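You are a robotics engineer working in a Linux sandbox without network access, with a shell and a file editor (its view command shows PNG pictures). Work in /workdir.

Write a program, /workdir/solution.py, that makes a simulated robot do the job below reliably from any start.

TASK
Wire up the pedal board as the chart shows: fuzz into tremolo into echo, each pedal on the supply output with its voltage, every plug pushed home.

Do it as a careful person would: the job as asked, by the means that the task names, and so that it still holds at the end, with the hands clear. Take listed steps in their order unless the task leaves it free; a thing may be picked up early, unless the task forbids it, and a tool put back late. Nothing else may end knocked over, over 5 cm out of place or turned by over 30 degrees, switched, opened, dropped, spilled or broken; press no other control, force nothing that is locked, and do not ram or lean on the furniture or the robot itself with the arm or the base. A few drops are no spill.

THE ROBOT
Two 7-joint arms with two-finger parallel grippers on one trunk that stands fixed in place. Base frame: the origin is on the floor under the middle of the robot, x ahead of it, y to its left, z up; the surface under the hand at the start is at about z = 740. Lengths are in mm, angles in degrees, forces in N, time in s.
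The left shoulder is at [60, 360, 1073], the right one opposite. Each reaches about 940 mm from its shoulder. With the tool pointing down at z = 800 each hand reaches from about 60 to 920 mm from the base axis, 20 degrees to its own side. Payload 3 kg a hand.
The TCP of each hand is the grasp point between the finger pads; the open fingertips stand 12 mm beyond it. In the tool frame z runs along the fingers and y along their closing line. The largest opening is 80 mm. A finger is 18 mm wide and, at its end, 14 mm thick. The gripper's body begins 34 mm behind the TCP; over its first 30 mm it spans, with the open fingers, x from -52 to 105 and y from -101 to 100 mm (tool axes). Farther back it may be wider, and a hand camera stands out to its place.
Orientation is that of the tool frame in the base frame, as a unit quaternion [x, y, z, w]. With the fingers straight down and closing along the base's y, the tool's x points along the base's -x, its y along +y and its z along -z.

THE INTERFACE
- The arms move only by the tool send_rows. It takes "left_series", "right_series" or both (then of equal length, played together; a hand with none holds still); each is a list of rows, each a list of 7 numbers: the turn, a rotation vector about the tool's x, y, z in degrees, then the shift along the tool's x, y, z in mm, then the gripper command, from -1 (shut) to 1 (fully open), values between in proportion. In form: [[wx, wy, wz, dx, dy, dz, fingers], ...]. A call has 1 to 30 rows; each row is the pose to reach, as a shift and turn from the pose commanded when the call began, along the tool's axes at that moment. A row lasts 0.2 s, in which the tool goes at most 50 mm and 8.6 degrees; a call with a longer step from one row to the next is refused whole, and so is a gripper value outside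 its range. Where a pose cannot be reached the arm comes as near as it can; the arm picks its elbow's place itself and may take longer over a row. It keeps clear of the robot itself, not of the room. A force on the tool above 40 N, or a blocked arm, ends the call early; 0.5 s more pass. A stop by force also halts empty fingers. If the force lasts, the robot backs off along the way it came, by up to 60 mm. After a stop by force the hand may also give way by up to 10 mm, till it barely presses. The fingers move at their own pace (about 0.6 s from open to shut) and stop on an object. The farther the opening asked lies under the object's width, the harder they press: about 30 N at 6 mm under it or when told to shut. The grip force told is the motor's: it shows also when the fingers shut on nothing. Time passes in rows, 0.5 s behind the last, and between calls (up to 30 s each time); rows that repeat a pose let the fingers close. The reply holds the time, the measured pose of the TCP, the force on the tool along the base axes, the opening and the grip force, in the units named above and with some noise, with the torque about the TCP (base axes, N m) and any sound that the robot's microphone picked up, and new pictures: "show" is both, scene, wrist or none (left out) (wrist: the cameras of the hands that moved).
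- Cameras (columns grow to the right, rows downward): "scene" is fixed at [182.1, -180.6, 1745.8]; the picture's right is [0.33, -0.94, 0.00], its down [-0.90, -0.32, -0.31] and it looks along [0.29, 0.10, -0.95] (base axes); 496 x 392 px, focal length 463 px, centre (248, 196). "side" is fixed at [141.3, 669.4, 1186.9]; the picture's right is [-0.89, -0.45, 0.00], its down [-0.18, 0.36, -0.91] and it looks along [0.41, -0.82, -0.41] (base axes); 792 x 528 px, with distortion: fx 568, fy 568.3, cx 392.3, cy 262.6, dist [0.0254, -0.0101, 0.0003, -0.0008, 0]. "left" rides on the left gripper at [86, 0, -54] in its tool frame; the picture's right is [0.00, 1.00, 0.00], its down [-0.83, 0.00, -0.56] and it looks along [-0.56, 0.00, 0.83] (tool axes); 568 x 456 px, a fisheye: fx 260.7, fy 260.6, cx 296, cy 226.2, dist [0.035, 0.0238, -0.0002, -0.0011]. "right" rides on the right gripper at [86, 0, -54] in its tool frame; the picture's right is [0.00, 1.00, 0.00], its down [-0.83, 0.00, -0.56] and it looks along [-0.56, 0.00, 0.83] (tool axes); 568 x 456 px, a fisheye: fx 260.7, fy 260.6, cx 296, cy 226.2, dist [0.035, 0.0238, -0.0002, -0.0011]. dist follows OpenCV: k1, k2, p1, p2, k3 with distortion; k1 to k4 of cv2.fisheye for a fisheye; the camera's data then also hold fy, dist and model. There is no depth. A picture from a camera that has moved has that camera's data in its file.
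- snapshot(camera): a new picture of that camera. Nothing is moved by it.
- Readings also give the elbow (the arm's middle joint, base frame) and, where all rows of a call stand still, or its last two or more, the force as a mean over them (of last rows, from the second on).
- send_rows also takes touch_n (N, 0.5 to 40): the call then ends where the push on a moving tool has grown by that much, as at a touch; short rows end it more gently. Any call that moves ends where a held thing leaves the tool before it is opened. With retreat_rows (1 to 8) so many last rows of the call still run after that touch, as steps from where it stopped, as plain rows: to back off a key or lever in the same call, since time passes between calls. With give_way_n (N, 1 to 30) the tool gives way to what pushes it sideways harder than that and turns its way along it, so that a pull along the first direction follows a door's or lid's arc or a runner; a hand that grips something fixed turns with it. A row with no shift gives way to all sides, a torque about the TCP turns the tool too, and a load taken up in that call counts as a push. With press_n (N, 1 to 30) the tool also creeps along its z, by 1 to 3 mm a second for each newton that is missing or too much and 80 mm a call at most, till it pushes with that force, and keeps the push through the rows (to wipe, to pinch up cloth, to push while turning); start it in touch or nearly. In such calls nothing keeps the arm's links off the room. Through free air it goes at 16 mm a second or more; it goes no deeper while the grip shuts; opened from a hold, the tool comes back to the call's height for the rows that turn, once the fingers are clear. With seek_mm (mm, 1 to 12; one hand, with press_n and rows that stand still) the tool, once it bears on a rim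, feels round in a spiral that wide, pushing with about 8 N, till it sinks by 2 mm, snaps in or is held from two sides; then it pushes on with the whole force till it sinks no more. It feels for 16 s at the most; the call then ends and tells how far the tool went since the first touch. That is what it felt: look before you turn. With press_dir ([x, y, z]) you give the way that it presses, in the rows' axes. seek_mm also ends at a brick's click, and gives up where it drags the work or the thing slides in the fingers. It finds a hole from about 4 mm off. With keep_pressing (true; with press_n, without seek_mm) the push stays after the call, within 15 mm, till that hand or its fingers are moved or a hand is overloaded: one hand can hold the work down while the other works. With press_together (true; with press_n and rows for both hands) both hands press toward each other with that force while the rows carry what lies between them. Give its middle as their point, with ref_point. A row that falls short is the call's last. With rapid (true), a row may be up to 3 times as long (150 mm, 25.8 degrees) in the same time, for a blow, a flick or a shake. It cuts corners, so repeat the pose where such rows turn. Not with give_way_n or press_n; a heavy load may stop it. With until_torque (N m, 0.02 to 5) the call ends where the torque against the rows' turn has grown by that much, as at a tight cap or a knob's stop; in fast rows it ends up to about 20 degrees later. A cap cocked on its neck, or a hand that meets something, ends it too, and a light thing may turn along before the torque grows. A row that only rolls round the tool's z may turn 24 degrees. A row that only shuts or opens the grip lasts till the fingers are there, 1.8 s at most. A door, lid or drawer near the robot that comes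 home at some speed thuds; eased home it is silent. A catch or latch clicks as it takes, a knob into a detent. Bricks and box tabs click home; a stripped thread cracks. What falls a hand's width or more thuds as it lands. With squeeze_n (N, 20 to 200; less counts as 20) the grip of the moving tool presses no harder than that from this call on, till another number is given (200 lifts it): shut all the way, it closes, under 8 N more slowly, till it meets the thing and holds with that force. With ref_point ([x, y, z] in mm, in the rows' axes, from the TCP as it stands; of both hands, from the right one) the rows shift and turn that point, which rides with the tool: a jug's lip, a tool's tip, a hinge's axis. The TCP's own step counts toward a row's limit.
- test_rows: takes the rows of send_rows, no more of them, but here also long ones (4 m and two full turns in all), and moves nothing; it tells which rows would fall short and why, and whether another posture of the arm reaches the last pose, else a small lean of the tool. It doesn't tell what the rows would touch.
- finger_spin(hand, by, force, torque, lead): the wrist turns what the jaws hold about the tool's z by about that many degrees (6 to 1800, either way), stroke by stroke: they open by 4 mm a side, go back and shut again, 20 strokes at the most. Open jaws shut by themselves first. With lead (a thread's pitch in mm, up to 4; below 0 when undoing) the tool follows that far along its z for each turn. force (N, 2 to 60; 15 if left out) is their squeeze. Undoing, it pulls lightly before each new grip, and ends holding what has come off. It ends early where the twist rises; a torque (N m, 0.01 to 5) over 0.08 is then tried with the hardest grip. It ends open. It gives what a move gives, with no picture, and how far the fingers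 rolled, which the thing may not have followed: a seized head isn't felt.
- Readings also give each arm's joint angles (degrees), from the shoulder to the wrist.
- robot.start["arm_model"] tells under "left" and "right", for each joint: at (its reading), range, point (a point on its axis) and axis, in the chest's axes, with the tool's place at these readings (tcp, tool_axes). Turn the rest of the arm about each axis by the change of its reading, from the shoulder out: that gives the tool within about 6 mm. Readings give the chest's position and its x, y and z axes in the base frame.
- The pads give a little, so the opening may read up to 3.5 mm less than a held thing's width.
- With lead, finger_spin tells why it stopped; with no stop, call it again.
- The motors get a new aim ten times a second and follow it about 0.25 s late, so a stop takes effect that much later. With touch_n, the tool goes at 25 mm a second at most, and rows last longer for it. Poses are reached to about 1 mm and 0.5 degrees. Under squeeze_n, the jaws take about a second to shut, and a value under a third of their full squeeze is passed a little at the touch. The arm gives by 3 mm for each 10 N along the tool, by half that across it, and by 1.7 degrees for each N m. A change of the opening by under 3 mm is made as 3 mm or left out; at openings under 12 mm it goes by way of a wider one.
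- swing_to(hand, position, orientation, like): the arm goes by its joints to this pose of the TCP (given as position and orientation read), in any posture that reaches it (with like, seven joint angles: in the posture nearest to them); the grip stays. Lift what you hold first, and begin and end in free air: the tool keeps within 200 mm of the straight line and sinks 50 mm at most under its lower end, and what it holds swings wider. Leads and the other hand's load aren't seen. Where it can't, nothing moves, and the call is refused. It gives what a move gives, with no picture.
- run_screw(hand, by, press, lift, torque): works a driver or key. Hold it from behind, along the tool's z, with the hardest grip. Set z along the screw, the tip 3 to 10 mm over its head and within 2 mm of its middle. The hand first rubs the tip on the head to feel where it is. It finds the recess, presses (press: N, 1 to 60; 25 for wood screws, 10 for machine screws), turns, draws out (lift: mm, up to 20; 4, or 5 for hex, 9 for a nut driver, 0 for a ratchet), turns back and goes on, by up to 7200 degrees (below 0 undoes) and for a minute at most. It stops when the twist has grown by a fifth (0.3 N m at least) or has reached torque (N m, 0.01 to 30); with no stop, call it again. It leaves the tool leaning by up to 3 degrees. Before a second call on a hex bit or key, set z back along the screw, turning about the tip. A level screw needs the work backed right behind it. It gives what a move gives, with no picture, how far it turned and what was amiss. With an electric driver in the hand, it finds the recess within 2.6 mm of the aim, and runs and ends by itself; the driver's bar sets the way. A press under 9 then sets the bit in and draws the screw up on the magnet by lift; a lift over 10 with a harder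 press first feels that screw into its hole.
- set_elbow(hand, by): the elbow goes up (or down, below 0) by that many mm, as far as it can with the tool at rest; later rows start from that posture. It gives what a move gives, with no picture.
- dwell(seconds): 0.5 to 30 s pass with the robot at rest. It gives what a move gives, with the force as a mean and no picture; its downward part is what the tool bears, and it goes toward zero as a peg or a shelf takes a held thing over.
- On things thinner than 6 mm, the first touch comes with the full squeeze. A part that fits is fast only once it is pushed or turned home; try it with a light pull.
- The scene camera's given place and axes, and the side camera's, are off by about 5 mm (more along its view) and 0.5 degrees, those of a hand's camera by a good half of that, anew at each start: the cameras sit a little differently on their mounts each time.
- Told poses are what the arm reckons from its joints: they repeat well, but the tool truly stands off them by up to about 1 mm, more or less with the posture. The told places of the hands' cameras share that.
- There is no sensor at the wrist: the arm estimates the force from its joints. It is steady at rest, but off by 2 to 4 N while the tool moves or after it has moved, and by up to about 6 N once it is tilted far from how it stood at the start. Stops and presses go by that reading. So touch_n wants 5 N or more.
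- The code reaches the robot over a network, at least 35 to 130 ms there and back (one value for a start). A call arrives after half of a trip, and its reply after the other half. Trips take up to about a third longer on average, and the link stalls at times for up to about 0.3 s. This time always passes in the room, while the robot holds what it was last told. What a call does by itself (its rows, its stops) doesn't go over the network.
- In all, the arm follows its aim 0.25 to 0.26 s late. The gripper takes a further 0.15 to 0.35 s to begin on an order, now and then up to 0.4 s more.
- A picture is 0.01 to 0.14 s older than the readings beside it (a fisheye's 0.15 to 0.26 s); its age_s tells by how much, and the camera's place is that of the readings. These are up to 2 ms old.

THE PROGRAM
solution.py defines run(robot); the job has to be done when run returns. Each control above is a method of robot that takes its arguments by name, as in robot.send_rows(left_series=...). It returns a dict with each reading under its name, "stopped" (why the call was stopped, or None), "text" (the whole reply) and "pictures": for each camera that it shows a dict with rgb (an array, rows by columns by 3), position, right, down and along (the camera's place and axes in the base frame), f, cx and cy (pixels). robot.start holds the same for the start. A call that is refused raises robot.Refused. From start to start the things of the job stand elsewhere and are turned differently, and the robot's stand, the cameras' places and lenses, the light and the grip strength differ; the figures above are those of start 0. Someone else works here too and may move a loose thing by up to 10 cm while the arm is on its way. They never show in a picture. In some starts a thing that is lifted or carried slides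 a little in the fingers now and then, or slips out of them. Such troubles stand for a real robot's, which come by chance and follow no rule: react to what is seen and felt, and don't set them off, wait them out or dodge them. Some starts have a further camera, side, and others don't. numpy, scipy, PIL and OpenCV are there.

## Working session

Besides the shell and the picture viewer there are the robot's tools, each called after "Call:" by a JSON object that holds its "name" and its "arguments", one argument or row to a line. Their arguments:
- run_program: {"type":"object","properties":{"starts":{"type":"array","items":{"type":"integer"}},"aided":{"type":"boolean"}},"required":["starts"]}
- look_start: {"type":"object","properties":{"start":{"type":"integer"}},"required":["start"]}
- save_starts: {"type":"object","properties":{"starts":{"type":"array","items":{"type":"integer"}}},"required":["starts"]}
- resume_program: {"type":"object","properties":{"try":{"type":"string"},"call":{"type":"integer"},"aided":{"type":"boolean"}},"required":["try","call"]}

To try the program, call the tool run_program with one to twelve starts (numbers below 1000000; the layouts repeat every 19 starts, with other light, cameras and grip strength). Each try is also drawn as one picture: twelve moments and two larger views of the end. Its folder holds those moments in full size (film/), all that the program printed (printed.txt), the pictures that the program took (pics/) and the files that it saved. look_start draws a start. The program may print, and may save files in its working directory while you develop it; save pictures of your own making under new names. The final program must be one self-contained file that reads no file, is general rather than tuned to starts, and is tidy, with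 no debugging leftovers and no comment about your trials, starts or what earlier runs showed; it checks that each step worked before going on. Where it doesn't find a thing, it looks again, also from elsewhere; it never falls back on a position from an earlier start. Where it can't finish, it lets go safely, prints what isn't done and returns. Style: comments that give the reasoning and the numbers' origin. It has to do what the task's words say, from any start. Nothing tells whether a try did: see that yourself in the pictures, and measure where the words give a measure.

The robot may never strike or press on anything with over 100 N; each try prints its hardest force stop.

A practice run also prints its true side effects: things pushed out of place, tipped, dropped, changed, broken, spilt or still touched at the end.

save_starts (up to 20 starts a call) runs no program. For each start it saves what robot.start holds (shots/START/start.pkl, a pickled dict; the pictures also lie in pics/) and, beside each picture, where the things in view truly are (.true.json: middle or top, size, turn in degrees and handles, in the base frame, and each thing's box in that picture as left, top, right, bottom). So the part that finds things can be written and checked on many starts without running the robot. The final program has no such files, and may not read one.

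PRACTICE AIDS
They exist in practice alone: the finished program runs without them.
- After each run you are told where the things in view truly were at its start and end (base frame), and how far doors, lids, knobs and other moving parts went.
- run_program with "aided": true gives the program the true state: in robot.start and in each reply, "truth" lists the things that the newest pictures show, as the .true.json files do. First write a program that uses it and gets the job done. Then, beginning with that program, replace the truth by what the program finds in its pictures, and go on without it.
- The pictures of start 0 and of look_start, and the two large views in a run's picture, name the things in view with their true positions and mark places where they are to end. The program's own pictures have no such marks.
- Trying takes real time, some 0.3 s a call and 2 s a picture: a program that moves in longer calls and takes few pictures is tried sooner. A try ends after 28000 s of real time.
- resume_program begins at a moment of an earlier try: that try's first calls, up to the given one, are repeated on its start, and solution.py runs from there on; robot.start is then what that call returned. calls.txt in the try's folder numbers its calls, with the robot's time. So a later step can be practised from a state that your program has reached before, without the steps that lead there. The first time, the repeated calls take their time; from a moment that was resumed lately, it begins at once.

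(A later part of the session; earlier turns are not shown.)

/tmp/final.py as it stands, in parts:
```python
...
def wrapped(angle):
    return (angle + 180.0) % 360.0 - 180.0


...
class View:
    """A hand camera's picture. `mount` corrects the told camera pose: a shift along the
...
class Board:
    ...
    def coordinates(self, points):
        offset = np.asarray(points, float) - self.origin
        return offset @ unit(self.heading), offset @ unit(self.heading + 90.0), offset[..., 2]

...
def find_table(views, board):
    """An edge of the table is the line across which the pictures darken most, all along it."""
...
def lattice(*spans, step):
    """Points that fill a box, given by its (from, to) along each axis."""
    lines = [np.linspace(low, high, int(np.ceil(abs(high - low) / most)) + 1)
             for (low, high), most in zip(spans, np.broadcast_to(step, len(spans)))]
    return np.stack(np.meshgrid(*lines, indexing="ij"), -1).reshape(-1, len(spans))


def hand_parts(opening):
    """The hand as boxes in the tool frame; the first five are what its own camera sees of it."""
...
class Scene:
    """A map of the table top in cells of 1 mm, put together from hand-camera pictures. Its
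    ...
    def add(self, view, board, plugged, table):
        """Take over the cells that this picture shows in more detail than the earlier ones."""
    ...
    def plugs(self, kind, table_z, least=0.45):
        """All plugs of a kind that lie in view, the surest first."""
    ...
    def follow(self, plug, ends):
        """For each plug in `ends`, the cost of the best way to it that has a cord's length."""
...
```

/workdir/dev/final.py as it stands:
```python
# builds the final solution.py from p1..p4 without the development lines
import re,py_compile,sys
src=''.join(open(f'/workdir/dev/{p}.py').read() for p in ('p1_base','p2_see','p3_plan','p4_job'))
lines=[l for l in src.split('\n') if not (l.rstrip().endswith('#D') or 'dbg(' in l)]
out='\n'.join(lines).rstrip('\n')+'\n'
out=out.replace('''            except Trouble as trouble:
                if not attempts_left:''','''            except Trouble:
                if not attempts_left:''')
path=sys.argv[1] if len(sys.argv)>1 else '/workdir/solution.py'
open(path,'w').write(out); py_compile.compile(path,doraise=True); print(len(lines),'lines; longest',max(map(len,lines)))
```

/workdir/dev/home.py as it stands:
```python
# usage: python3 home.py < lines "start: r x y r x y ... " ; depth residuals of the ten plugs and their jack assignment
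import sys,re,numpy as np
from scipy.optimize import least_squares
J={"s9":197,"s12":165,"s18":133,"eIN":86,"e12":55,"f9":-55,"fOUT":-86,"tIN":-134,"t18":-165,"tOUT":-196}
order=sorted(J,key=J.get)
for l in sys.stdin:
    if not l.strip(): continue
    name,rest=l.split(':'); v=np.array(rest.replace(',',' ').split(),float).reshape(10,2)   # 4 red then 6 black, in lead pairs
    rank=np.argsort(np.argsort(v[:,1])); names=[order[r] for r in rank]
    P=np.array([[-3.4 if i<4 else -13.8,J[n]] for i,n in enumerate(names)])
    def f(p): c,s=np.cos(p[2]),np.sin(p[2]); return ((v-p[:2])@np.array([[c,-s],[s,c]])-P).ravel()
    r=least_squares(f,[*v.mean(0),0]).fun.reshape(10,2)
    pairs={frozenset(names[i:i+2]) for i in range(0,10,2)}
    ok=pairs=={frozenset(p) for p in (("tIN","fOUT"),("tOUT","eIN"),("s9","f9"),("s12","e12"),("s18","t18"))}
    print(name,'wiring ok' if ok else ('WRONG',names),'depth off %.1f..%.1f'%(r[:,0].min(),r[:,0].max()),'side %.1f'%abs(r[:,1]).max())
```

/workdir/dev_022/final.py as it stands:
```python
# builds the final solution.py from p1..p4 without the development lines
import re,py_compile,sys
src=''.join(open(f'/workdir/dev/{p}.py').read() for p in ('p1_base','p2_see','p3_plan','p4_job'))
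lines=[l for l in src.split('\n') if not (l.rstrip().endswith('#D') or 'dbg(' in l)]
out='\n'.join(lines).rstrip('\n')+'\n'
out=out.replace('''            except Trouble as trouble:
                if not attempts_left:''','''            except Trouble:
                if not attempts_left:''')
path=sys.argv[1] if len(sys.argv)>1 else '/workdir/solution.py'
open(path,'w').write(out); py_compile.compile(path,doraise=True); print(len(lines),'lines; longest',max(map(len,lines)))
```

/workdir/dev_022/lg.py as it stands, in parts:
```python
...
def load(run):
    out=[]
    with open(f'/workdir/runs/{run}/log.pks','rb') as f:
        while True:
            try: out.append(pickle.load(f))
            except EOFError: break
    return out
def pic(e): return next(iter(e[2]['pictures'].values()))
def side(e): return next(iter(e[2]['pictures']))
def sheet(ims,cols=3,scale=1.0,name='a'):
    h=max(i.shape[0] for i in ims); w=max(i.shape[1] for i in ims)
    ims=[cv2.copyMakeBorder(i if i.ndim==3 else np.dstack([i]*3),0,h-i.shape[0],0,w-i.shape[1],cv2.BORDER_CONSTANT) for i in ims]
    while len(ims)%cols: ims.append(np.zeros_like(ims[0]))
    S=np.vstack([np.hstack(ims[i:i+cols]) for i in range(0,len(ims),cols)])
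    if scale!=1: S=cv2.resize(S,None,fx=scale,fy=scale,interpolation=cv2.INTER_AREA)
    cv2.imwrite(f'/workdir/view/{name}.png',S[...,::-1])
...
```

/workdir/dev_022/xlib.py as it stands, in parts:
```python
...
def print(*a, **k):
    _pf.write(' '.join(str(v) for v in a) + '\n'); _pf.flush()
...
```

View /workdir/view/a.png

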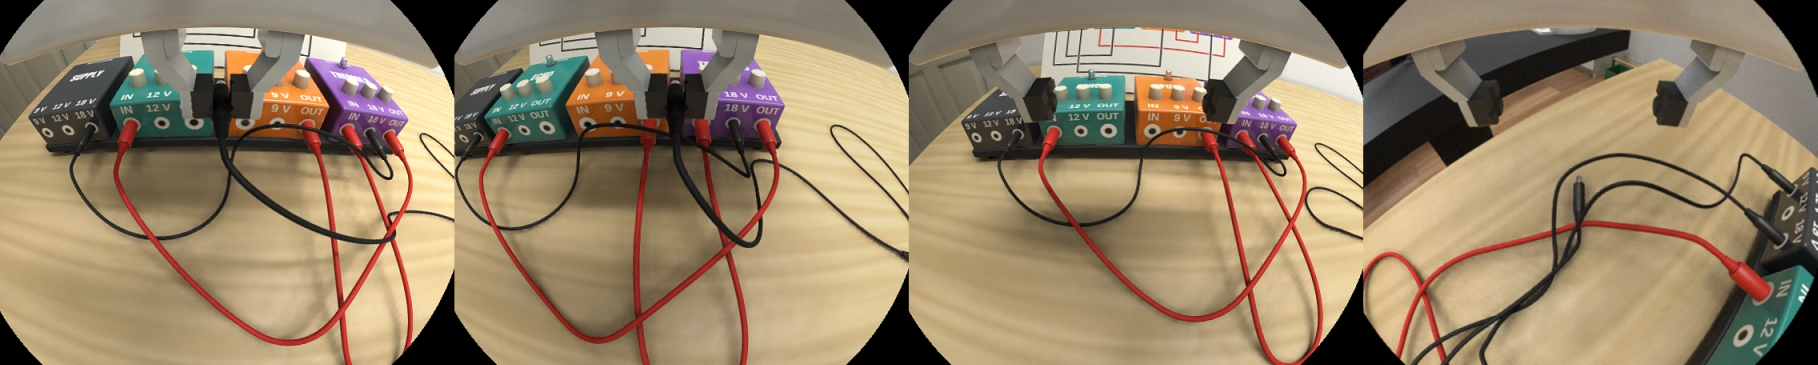

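```bash
cd /workdir/dev; cat > ins2.py <<'E'
import re,glob,sys,numpy as np
R=[]
for f in sorted(sum((glob.glob(f'/workdir/runs/{r}*/out.txt') for r in sys.argv[1].split(',')),[])):
    t=open(f).read()
    for blk in t.split('  MOVE')[1:]:
        blk=blk.split('SURVEY')[0].split('INSPECT')[0]
        m=re.search(r'seek depth (\S+) off \[(.*?)\]',blk)
        if not m: continue
        off=list(map(float,m[2].split())); kind='patch' if 'patch' in blk.split('\n')[0] else 'power'
        P=re.findall(r'push (\S+) (\S+) F',blk)
        R.append((kind,float(m[1]),off[1],off[2],len(P),'no snap' not in blk,float(P[-1][1]) if P else 0,f.split('/')[-2],re.search(r'short (\S+)',blk)[1],re.search(r'lean (\S+)',blk)[1]))
for k in ('patch','power'):
    G=[r for r in R if r[0]==k and r[5]]; B=[r for r in R if r[0]==k and not r[5]]
    a=np.array([r[1:5]+r[6:7] for r in G]); print(k,'good',len(G),'bad',len(B))
    for n,c in zip(('depth','dy','dz','pushes','end'),a.T): print('  ',n,np.percentile(c,[0,2,10,50,90,98,100]).round(1))
    for r in B: print('   BAD',r[1:5],r[6:])
    for r in G:
        if r[4]>1: print('   slow',r[1:5],r[6:])
E
python3 ins2.py 021,022,023; for r in 96 98 110; do grep INSPECT ../runs/023_start$r/out.txt | tail -n 22 | awk '{printf "%s %s %s %s; ", $2,$3,$4,$5}' | grep -oE "(supply 12|tremolo 18)[^;]*;" | tr '\n' ' '; echo; done
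python3 home.py <<'E'
96: 658 -211 653 -259 677 -40 646 -320 677 40 664 -70 680 71 652 -179 673 8 639 -288
98: 635 119 613 -162 622 -52 618 -100 614 -20 634 231 631 199 623 89 629 167 605 -130
100: 606 -119 606 -167 605 53 607 -228 595 22 595 132 595 164 596 -88 595 100 596 -198
103: 546 -161 547 -209 544 11 548 -271 532 90 534 -20 532 122 536 -130 537 -240 533 58
107: 501 7 527 -273 517 -164 521 -212 481 117 504 -134 514 -244 487 52 484 85 494 -25
110: 641 -185 653 97 646 -75 644 -123 637 -43 648 208 646 176 641 66 632 -153 645 145
111: 556 -35 561 13 577 184 549 -97 574 263 564 154 577 295 553 44 571 231 543 -65
112: 638 37 616 -244 625 -135 621 -183 634 116 626 7 637 148 617 -103 632 85 609 -213
113: 498 3 496 -45 505 174 492 -107 499 254 494 144 500 286 489 34 484 -76 497 222
99: 575 -123 580 -171 556 48 587 -232 537 125 549 16 533 157 561 -93 573 -202 540 93
E
```

```text
patch good 137 bad 7
   depth [12.5 13.2 17.  19.1 20.8 21.3 21.5]
   dy [-1.7 -1.6 -1.   0.   0.6  0.9  1.3]
   dz [-2.5 -1.2 -0.7 -0.2  0.3  0.4  2.5]
   pushes [1. 2. 2. 2. 3. 3. 3.]
   end [-3.1 -2.4 -1.   1.   2.7  3.7  8.2]
   BAD (10.3, 0.2, -2.6, 3) (-8.8, '021_start71', '0.2', '0.0')
   BAD (9.1, 0.4, -2.2, 3) (-9.0, '022_start77', '0.4', '0.0')
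   BAD (19.5, -1.0, 0.0, 3) (-0.7, '022_start78', '0.5', '0.0')
   BAD (10.1, -0.1, -2.4, 3) (-8.8, '022_start89', '-0.2', '0.0')
   BAD (14.5, -1.2, -1.4, 3) (-3.0, '023_start107', '0.2', '0.0')
   BAD (12.4, -0.6, -1.9, 3) (1.0, '023_start110', '-0.2', '0.0')
   BAD (12.3, -1.2, -2.6, 3) (-7.5, '023_start96', '0.5', '0.0')
   slow (20.9, 0.1, -0.5, 2) (2.6, '021_start60', '-0.2', '0.0')
   slow (19.4, -0.5, 0.1, 3) (1.7, '021_start60', '-0.0', '0.0')
   slow (18.4, -0.8, -0.8, 2) (0.4, '021_start60', '0.4', '0.0')
   slow (17.7, -0.9, -0.1, 2) (-2.0, '021_start60', '0.5', '0.0')
   slow (20.4, 0.6, -0.7, 2) (1.9, '021_start62', '2.5', '0.0')
   slow (16.7, 1.0, 0.2, 2) (-1.5, '021_start62', '0.3', '0.0')
   slow (19.1, 0.4, 0.1, 2) (-0.5, '021_start62', '0.3', '0.0')
   slow (18.2, 0.3, 0.2, 2) (0.3, '021_start62', '-0.3', '0.0')
   slow (20.0, 0.9, -1.2, 2) (1.4, '021_start63', '-0.7', '0.0')
   slow (18.4, 0.9, -0.0, 2) (-0.3, '021_start63', '-0.0', '0.0')
   slow (18.0, 0.2, -0.3, 2) (-0.6, '021_start63', '0.7', '0.0')
   slow (17.0, 0.5, -0.0, 2) (-1.1, '021_start63', '0.3', '0.0')
   slow (20.2, -0.1, -0.3, 2) (1.4, '021_start64', '0.3', '0.0')
   slow (18.2, -0.0, 0.2, 3) (0.4, '021_start64', '-0.3', '0.0')
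   slow (19.2, -0.5, -0.0, 2) (0.6, '021_start64', '-0.7', '0.0')
   slow (19.8, -0.1, -0.3, 2) (1.0, '021_start64', '-0.3', '0.0')
   slow (18.8, -0.6, -0.0, 2) (0.7, '021_start66', '-0.4', '0.0')
   slow (20.7, -0.3, -0.5, 2) (1.6, '021_start66', '0.2', '0.0')
   slow (20.6, -0.3, 0.2, 2) (1.2, '021_start66', '0.2', '0.0')
   slow (19.9, -0.1, 0.1, 3) (2.0, '021_start66', '-0.5', '0.0')
   slow (21.0, -0.4, -0.4, 3) (2.4, '021_start67', '0.1', '0.0')
   slow (20.2, -0.6, 0.2, 3) (1.5, '021_start67', '2.2', '0.0')
   slow (19.6, -0.3, -0.2, 2) (2.1, '021_start67', '-0.8', '0.0')
   slow (21.0, -0.4, -0.6, 3) (2.3, '021_start67', '-0.0', '0.0')
   slow (20.1, -0.3, -0.1, 2) (1.2, '021_start69', '0.4', '0.0')
   slow (20.2, -0.4, -1.2, 3) (1.9, '021_start69', '-0.8', '0.0')
   slow (17.1, -0.1, -0.4, 2) (-1.3, '021_start69', '0.5', '0.0')
   slow (17.0, -0.2, -0.1, 3) (-0.9, '021_start69', '-0.6', '0.0')
   slow (21.5, 0.5, -0.3, 2) (3.1, '021_start70', '0.5', '0.0')
   slow (20.9, 0.4, -0.2, 2) (2.3, '021_start70', '0.3', '0.0')
   slow (20.8, -0.1, 0.1, 2) (2.5, '021_start70', '0.2', '0.0')
   slow (20.0, 0.2, 0.1, 2) (1.6, '021_start70', '-0.1', '0.0')
   slow (18.8, 0.6, 0.3, 3) (0.2, '021_start71', '-0.1', '0.0')
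   slow (19.2, 0.6, -0.9, 3) (0.7, '021_start71', '0.3', '0.0')
   slow (17.6, 0.3, -0.6, 2) (-0.9, '021_start71', '-0.5', '0.0')
   slow (19.7, 0.3, 0.1, 2) (1.3, '021_start72', '0.1', '0.0')
   slow (18.5, -0.3, -0.5, 3) (0.1, '021_start72', '0.4', '0.0')
   slow (12.5, 0.6, 0.4, 3) (3.0, '021_start72', '0.1', '0.0')
   slow (19.1, -0.2, -0.2, 2) (0.4, '021_start72', '0.8', '0.0')
   slow (19.6, 0.3, -0.2, 2) (0.8, '021_start72', '0.1', '0.0')
   slow (18.8, 0.2, 0.4, 2) (0.5, '021_start73', '-0.0', '0.0')
   slow (19.3, 1.3, -0.5, 2) (1.4, '021_start73', '0.3', '0.0')
   slow (12.5, 0.7, -0.9, 3) (1.7, '021_start73', '0.3', '0.0')
   slow (20.6, 1.2, 0.0, 3) (3.0, '021_start73', '0.3', '0.0')
   slow (20.0, -0.0, 0.4, 3) (2.5, '021_start74', '-0.2', '0.0')
   slow (20.5, -0.4, -0.1, 2) (2.0, '021_start74', '0.6', '0.0')
   slow (13.3, -0.3, 2.5, 3) (4.1, '022_start76', '0.3', '0.0')
   slow (19.6, -0.5, 0.3, 2) (1.7, '022_start76', '0.2', '0.0')
   slow (16.2, -0.8, 0.3, 3) (8.2, '022_start76', '-0.5', '0.0')
   slow (19.9, -0.7, 0.3, 3) (3.6, '022_start76', '0.0', '0.0')
   slow (21.4, 0.7, -0.4, 2) (2.1, '022_start77', '-0.2', '0.0')
   slow (19.1, 0.3, -0.3, 2) (1.1, '022_start77', '0.2', '0.0')
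   slow (19.6, -0.1, -0.4, 3) (1.4, '022_start77', '0.2', '0.0')
   slow (20.8, -1.1, -0.5, 3) (2.4, '022_start78', '-0.1', '0.0')
   slow (21.5, -1.2, -0.4, 3) (4.0, '022_start78', '-0.9', '0.0')
   slow (20.6, -1.1, -0.1, 3) (3.1, '022_start78', '0.4', '0.0')
   slow (18.8, -0.4, -0.3, 3) (0.4, '022_start80', '0.1', '0.0')
   slow (19.4, 0.3, -0.0, 2) (0.7, '022_start80', '0.1', '0.0')
   slow (16.0, 0.1, -0.0, 2) (-2.5, '022_start80', '-0.5', '0.0')
   slow (17.2, 0.4, -0.4, 2) (-3.1, '022_start80', '0.0', '0.0')
   slow (19.0, -0.4, -0.1, 2) (0.9, '022_start82', '0.2', '0.0')
   slow (17.5, -0.2, -0.3, 2) (-0.4, '022_start82', '0.4', '0.0')
   slow (17.2, -0.4, -0.2, 3) (1.2, '022_start82', '0.8', '0.0')
   slow (17.2, 0.1, -0.3, 3) (-0.4, '022_start83', '-0.0', '0.0')
   slow (18.5, 0.1, -0.1, 3) (-0.3, '022_start83', '0.2', '0.0')
   slow (17.8, 0.5, -0.1, 3) (-0.5, '022_start83', '0.3', '0.0')
   slow (17.8, 0.0, 0.4, 3) (-0.1, '022_start83', '0.5', '0.0')
   slow (17.4, 0.2, 0.3, 2) (-1.0, '022_start85', '0.2', '0.0')
   slow (17.8, 0.2, 0.4, 3) (0.4, '022_start85', '1.9', '0.0')
   slow (19.0, 0.1, 0.2, 2) (0.7, '022_start85', '0.3', '0.0')
   slow (18.1, 0.0, 0.1, 2) (-0.3, '022_start85', '0.1', '0.0')
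   slow (20.3, -1.7, -0.3, 2) (2.0, '022_start86', '-0.2', '0.0')
   slow (21.2, -1.7, -0.7, 2) (1.5, '022_start86', '-0.2', '0.0')
   slow (20.9, -1.6, -0.2, 3) (2.1, '022_start86', '0.1', '0.0')
   slow (21.0, -1.6, -0.6, 3) (2.7, '022_start86', '-0.9', '0.0')
   slow (17.9, 0.5, 0.4, 2) (0.2, '022_start89', '0.7', '0.0')
   slow (17.8, 0.4, -0.4, 2) (-0.1, '022_start89', '0.5', '0.0')
   slow (17.6, 0.8, 0.1, 2) (-1.1, '022_start89', '0.3', '0.0')
   slow (17.5, 0.2, 0.1, 2) (-0.8, '022_start90', '-0.2', '0.0')
   slow (17.4, 0.5, 0.2, 3) (-0.6, '022_start90', '-0.2', '0.0')
   slow (18.6, 0.2, -0.7, 3) (0.2, '022_start90', '-0.2', '0.0')
   slow (18.8, 0.5, -0.3, 2) (-0.8, '022_start90', '-0.2', '0.0')
   slow (19.5, -0.8, 0.4, 2) (1.4, '022_start91', '0.4', '0.0')
   slow (18.3, -0.0, 0.2, 3) (0.4, '022_start91', '0.2', '0.0')
   slow (19.0, -0.2, -0.4, 2) (-0.1, '022_start91', '-0.1', '0.0')
   slow (18.0, 0.3, 0.3, 3) (-0.0, '022_start91', '0.3', '0.0')
   slow (18.5, -0.3, 0.5, 2) (-0.0, '022_start93', '0.4', '0.0')
   slow (19.7, 0.6, 0.1, 2) (1.4, '022_start93', '0.6', '0.0')
   slow (18.2, 0.4, -0.5, 2) (-0.3, '022_start93', '1.1', '0.0')
   slow (18.8, 0.8, -0.3, 2) (0.4, '022_start93', '-0.1', '0.0')
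   slow (19.1, 0.0, -1.0, 3) (2.2, '023_start100', '1.4', '0.0')
   slow (18.3, 0.0, 0.1, 2) (0.4, '023_start100', '1.1', '0.0')
   slow (19.2, 0.1, -0.1, 2) (0.9, '023_start100', '-0.0', '0.0')
   slow (19.2, 0.4, -0.4, 2) (1.0, '023_start100', '0.1', '0.0')
   slow (19.5, 0.1, -0.4, 2) (1.3, '023_start101', '-0.2', '0.0')
   slow (20.8, -0.7, -0.5, 3) (2.8, '023_start101', '-0.4', '0.0')
   slow (19.6, -1.5, -0.2, 2) (2.3, '023_start101', '-0.0', '0.0')
   slow (19.7, -1.3, -0.3, 2) (1.8, '023_start101', '0.1', '0.0')
   slow (20.9, -0.4, -0.6, 3) (2.8, '023_start103', '0.1', '0.0')
   slow (20.8, -0.7, -0.2, 3) (2.9, '023_start103', '0.5', '0.0')
   slow (20.3, -0.4, -0.3, 3) (3.0, '023_start103', '-0.5', '0.0')
   slow (20.9, -0.7, -0.7, 3) (2.9, '023_start103', '-0.5', '0.0')
   slow (17.4, -0.4, -0.1, 2) (-1.2, '023_start106', '0.3', '0.0')
   slow (20.5, -0.1, -0.5, 3) (2.2, '023_start106', '-0.3', '0.0')
   slow (20.9, 0.0, 0.0, 2) (2.2, '023_start106', '-0.2', '0.0')
   slow (20.0, -0.3, -0.9, 2) (2.4, '023_start106', '0.1', '0.0')
   slow (19.5, -1.2, -1.0, 3) (0.9, '023_start107', '0.4', '0.0')
   slow (16.2, -1.0, -0.2, 3) (-2.3, '023_start107', '-0.1', '0.0')
   slow (17.0, -1.2, -0.5, 3) (-1.5, '023_start107', '1.1', '0.0')
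   slow (18.4, -0.2, 0.4, 2) (0.5, '023_start110', '-0.6', '0.0')
   slow (18.7, 0.6, -0.0, 3) (2.5, '023_start110', '0.2', '0.0')
   slow (17.9, 0.9, 0.2, 3) (0.2, '023_start110', '0.4', '0.0')
   slow (19.8, 0.7, 0.1, 3) (1.1, '023_start110', '0.1', '0.0')
   slow (18.6, 0.2, 0.1, 2) (-0.1, '023_start111', '-0.6', '0.0')
   slow (20.2, 0.0, 0.0, 2) (2.3, '023_start111', '0.2', '0.0')
   slow (20.3, 0.2, -0.1, 2) (0.7, '023_start111', '-0.4', '0.0')
   slow (20.3, 0.2, -0.2, 3) (1.5, '023_start111', '-0.6', '0.0')
   slow (18.8, 0.4, -0.1, 2) (-0.6, '023_start112', '-0.1', '0.0')
   slow (18.4, 0.4, -0.2, 2) (-0.4, '023_start112', '-0.0', '0.0')
   slow (16.2, 0.3, -0.1, 2) (-3.0, '023_start112', '1.3', '0.0')
   slow (17.8, 0.7, -0.1, 2) (-0.4, '023_start112', '0.1', '0.0')
   slow (20.7, -0.5, -0.4, 2) (2.5, '023_start113', '0.1', '0.0')
   slow (16.8, -0.2, -0.1, 2) (-1.9, '023_start113', '-0.4', '0.0')
   slow (19.4, 0.1, -0.5, 3) (1.5, '023_start113', '0.5', '0.0')
   slow (18.9, -1.4, -1.4, 3) (2.0, '023_start96', '-0.5', '0.0')
   slow (20.5, -1.3, -0.9, 3) (2.3, '023_start96', '0.0', '0.0')
   slow (20.8, -1.6, 0.1, 2) (1.8, '023_start96', '-0.1', '0.0')
   slow (18.8, 0.0, -0.5, 2) (0.6, '023_start98', '0.1', '0.0')
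   slow (13.1, -0.6, -2.5, 3) (2.7, '023_start98', '-0.2', '0.0')
   slow (16.8, -0.3, -0.6, 2) (-1.2, '023_start98', '-0.2', '0.0')
   slow (19.1, -0.6, -0.8, 3) (0.4, '023_start98', '0.0', '0.0')
   slow (21.1, -0.3, -1.1, 2) (2.8, '023_start99', '0.2', '0.0')
   slow (19.5, -0.6, -0.2, 2) (1.3, '023_start99', '0.3', '0.0')
   slow (16.8, 0.3, -0.2, 2) (-1.7, '023_start99', '-0.4', '0.0')
   slow (18.3, -0.2, -0.6, 2) (0.1, '023_start99', '0.3', '0.0')
power good 211 bad 22
   depth [ 1.2  2.8  4.   6.3  9.7 10.8 12. ]
   dy [-2.3 -2.1 -1.2 -0.2  0.6  0.9  1.3]
   dz [-1.9 -1.4 -1.  -0.3  1.   2.2  3.4]
   pushes [0. 0. 0. 1. 1. 2. 3.]
   end [-3.7 -2.4 -1.2  0.   1.3  2.5  6.6]
   BAD (0.5, -1.7, 6.4, 0) (0, '021_start63', '2.5', '0.0')
   BAD (6.6, -0.3, 2.7, 3) (-1.5, '021_start69', '-0.4', '10.0')
   BAD (3.6, 0.2, -1.1, 3) (-4.7, '021_start71', '-0.4', '0.0')
   BAD (3.9, -0.4, -0.2, 3) (-3.9, '021_start71', '-0.0', '0.0')
   BAD (11.8, -4.6, 6.0, 1) (10.4, '022_start76', '2.6', '0.0')
   BAD (9.4, 1.0, 3.9, 1) (6.7, '022_start76', '-0.1', '0.0')
   BAD (9.1, 0.4, 2.3, 3) (0.1, '022_start77', '-0.2', '0.0')
   BAD (4.3, 0.7, 4.5, 3) (3.1, '022_start77', '1.5', '0.0')
   BAD (6.2, -1.1, 1.0, 3) (-2.9, '022_start86', '2.1', '0.0')
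   BAD (4.7, 0.4, 2.9, 3) (-0.9, '022_start89', '0.4', '0.0')
   BAD (3.4, 0.5, 1.6, 3) (-5.2, '022_start90', '1.6', '0.0')
   BAD (6.4, 0.4, 3.8, 3) (-3.0, '023_start100', '-0.2', '0.0')
   BAD (7.1, -2.6, -0.5, 1) (6.7, '023_start100', '3.4', '0.0')
   BAD (2.9, -1.4, -5.2, 3) (-5.8, '023_start100', '1.3', '0.0')
   BAD (4.5, -1.3, 3.7, 3) (9.9, '023_start101', '2.6', '0.0')
   BAD (4.3, -1.1, 2.9, 3) (-2.9, '023_start101', '-0.2', '0.0')
   BAD (4.9, -1.0, 0.9, 3) (12.4, '023_start101', '-0.7', '0.0')
   BAD (4.5, -1.3, 2.6, 3) (3.1, '023_start101', '0.3', '0.0')
   BAD (3.9, 1.0, 2.9, 3) (1.1, '023_start101', '-0.1', '0.0')
   BAD (5.4, 0.8, 2.5, 3) (-3.2, '023_start110', '0.2', '0.0')
   BAD (5.4, 0.9, 6.0, 3) (-4.6, '023_start112', '0.8', '10.0')
   BAD (6.3, 0.8, 10.8, 3) (-2.8, '023_start96', '0.3', '0.0')
   slow (4.8, 1.3, -0.1, 2) (1.4, '021_start63', '-0.4', '0.0')
   slow (7.4, 0.1, 2.6, 2) (2.4, '021_start69', '-0.5', '0.0')
   slow (5.2, 0.0, 1.2, 3) (0.8, '021_start70', '0.4', '0.0')
   slow (4.7, 0.9, 0.5, 2) (-0.7, '021_start71', '0.9', '0.0')
   slow (2.8, -0.4, 1.5, 2) (-2.4, '023_start107', '0.2', '10.0')
   slow (2.4, 1.1, -0.5, 3) (-1.1, '023_start112', '0.7', '0.0')
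   slow (5.9, -2.0, 0.9, 3) (1.2, '023_start96', '-0.2', '0.0')
supply 12 V 3.2; supply 12 V 4.5; supply 12 V 3.0; supply 12 V 3.5; supply 12 V 3.0; supply 12 V 4.5; supply 12 V 1.5; supply 12 V 2.8; supply 12 V 1.5; supply 12 V 2.0; 
tremolo 18 V 2.5; tremolo 18 V 2.2; supply 12 V 0.0; tremolo 18 V 2.5; tremolo 18 V 3.8; tremolo 18 V 3.0; tremolo 18 V 3.8; tremolo 18 V 2.2; tremolo 18 V 1.8; tremolo 18 V 2.5; tremolo 18 V 1.8; 
tremolo 18 V 1.2; tremolo 18 V 1.8; supply 12 V -0.2; tremolo 18 V 1.5; tremolo 18 V 2.5; tremolo 18 V 1.2; tremolo 18 V 2.0; tremolo 18 V 2.0; tremolo 18 V 2.5; 
96 wiring ok depth off -0.9..0.5 side 0.4
98 wiring ok depth off -0.4..0.4 side 0.4
100 wiring ok depth off -0.5..0.4 side 0.9
103 wiring ok depth off -0.4..0.5 side 0.1
107 wiring ok depth off -0.4..0.2 side 1.0
110 wiring ok depth off -0.5..0.4 side 0.6
111 wiring ok depth off -0.9..0.5 side 0.6
112 wiring ok depth off -0.5..0.6 side 0.6
113 wiring ok depth off -0.8..0.4 side 0.6
99 wiring ok depth off -0.3..0.2 side 0.7
```

```bash
cd /workdir/dev; cat > rep.py <<'E'
import sys,importlib.util,re
from lg import *
def mod(path='/tmp/final.py'):
    sp=importlib.util.spec_from_file_location('f',path); S=importlib.util.module_from_spec(sp); sys.modules['f']=S; sp.loader.exec_module(S); return S
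S=mod()
def view(e):
    sd=side(e); o,h,m=e[3][sd]; r=e[2]
    ax=S.Rotation.from_quat(r[sd+'_orientation']).as_matrix()
    hand=[S.lattice(*p,step=10.0)@ax.T+r[sd+'_position'] for p in S.hand_parts(r[sd+'_opening'])[:5]]
    return S.View(pic(e),m,hand)
_t={}
def scene(L,k):
    i=k-1
    while L[i][0]=='survey': i-=1
    V=[view(e) for e in L[i:k]]; e=L[k-1]; o,h,m=e[3][side(e)]; B=S.Board(o,h)
    if id(L) not in _t: _t[id(L)]=S.find_table(V[1:],B)
    sc=S.Scene()
    for v in V: sc.add(v,B,e[3]['plugged'],_t[id(L)])
    return sc,B,e[3]['plugged']
def ab(B,p): a,b,_=B.coordinates(p.shoulder); return '(%d,%d,%d)'%(a,b,S.wrapped(p.heading-B.heading))
if __name__=='__main__':
    L=load(sys.argv[1]); ims=[]
    for k in map(int,sys.argv[2].split(',')):
        sc,B,pl=scene(L,k); F=sc.plugs(S.POWER,B.origin[2]); print(k,[ab(B,p)+'%.2f'%p.score for p in F]); print(np.array([sc.follow(p,F) for p in F]).round())
        im=cv2.imread(f'/workdir/runs/{sys.argv[1]}/scene{k:03d}.jpg')[...,::-1]; ims.append(im[-330:,-1000:])
    sheet(ims,1,1.0)
E
python3 rep.py 023_start101 233,239,245; grep -h -A1 "identify power [135] of [135] cost [0-9]* traces [1-9]" ../runs/02[123]*/out.txt | grep identify | awk '{print $3,$7,$9}' | sort -k2 -n | awk '{printf "%s:%s/%s ", $1,$2,$3}'; echo; grep -h "identify power [246] of [246] cost [0-9]* traces [1-9]" ../runs/02[123]*/out.txt | awk '{print $3,$7,$9}' | sort -k2 -n | awk '{printf "%s:%s/%s ", $1,$2,$3}'
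```

```text
233 ['(-90,-374,-159)0.99', '(-121,-486,-133)0.97', '(-93,-514,-132)0.94', '(-75,-411,-158)0.91']
[[143.  39.  48. 122.]
 [ 43.  15.  11.  21.]
 [ 25.  14.  49.  34.]
 [108.  18.  52.  91.]]
239 ['(-75,-422,-75)1.02', '(-119,-418,-104)0.91', '(-100,-461,-84)0.90']
[[26.  7.  7.]
 [10.  8.  8.]
 [10. 10. 28.]]
245 ['(-149,-235,-75)1.02', '(-189,-219,-93)0.97']
[[163. 175.]
 [144. 163.]]
3:60/2 3:64/3 3:71/3 5:73/2 3:94/3 3:130/3 
6:29/2 4:38/2 4:39/2 2:42/2 6:42/2 6:43/2 6:45/2 4:46/2 2:47/2 6:47/2 6:47/2 6:47/2 4:49/2 4:49/2 6:49/2 6:50/2 6:51/2 6:51/2 4:52/2 6:52/2 6:52/2 6:53/2 2:54/2 6:54/2 4:56/2 2:57/2 4:57/2 4:58/2 6:59/2 6:61/2 6:61/6 2:62/2 6:62/2 6:62/6 6:62/6 6:62/6 2:63/2 6:63/2 6:63/6 6:65/2 6:65/6 6:67/2 6:67/2 6:67/6 6:68/2 6:68/6 6:68/6 2:69/2 4:69/2 6:69/2 6:70/6 4:71/2 4:71/4 6:71/6 4:73/2 6:73/6 4:74/4 6:74/6 6:74/6 6:75/6 6:76/2 6:77/6 4:78/4 6:78/2 6:79/6 6:80/6 6:80/6 4:82/4 6:82/2 6:82/2 6:82/2 2:83/2 6:83/6 6:83/6 6:85/6 6:87/6 6:88/2 6:89/2 6:89/6 6:92/6 2:94/2 2:95/2 6:99/6 6:99/6 4:101/4 6:101/6 6:103/6 4:106/4 6:106/6 6:106/6 6:108/6 4:113/2 6:118/2 6:121/6 2:123/2 6:126/2 6:127/6 6:136/6 2:138/2 2:142/2 2:145/2 6:145/6 6:158/6 6:180/6 4:216/4 4:218/4 
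```

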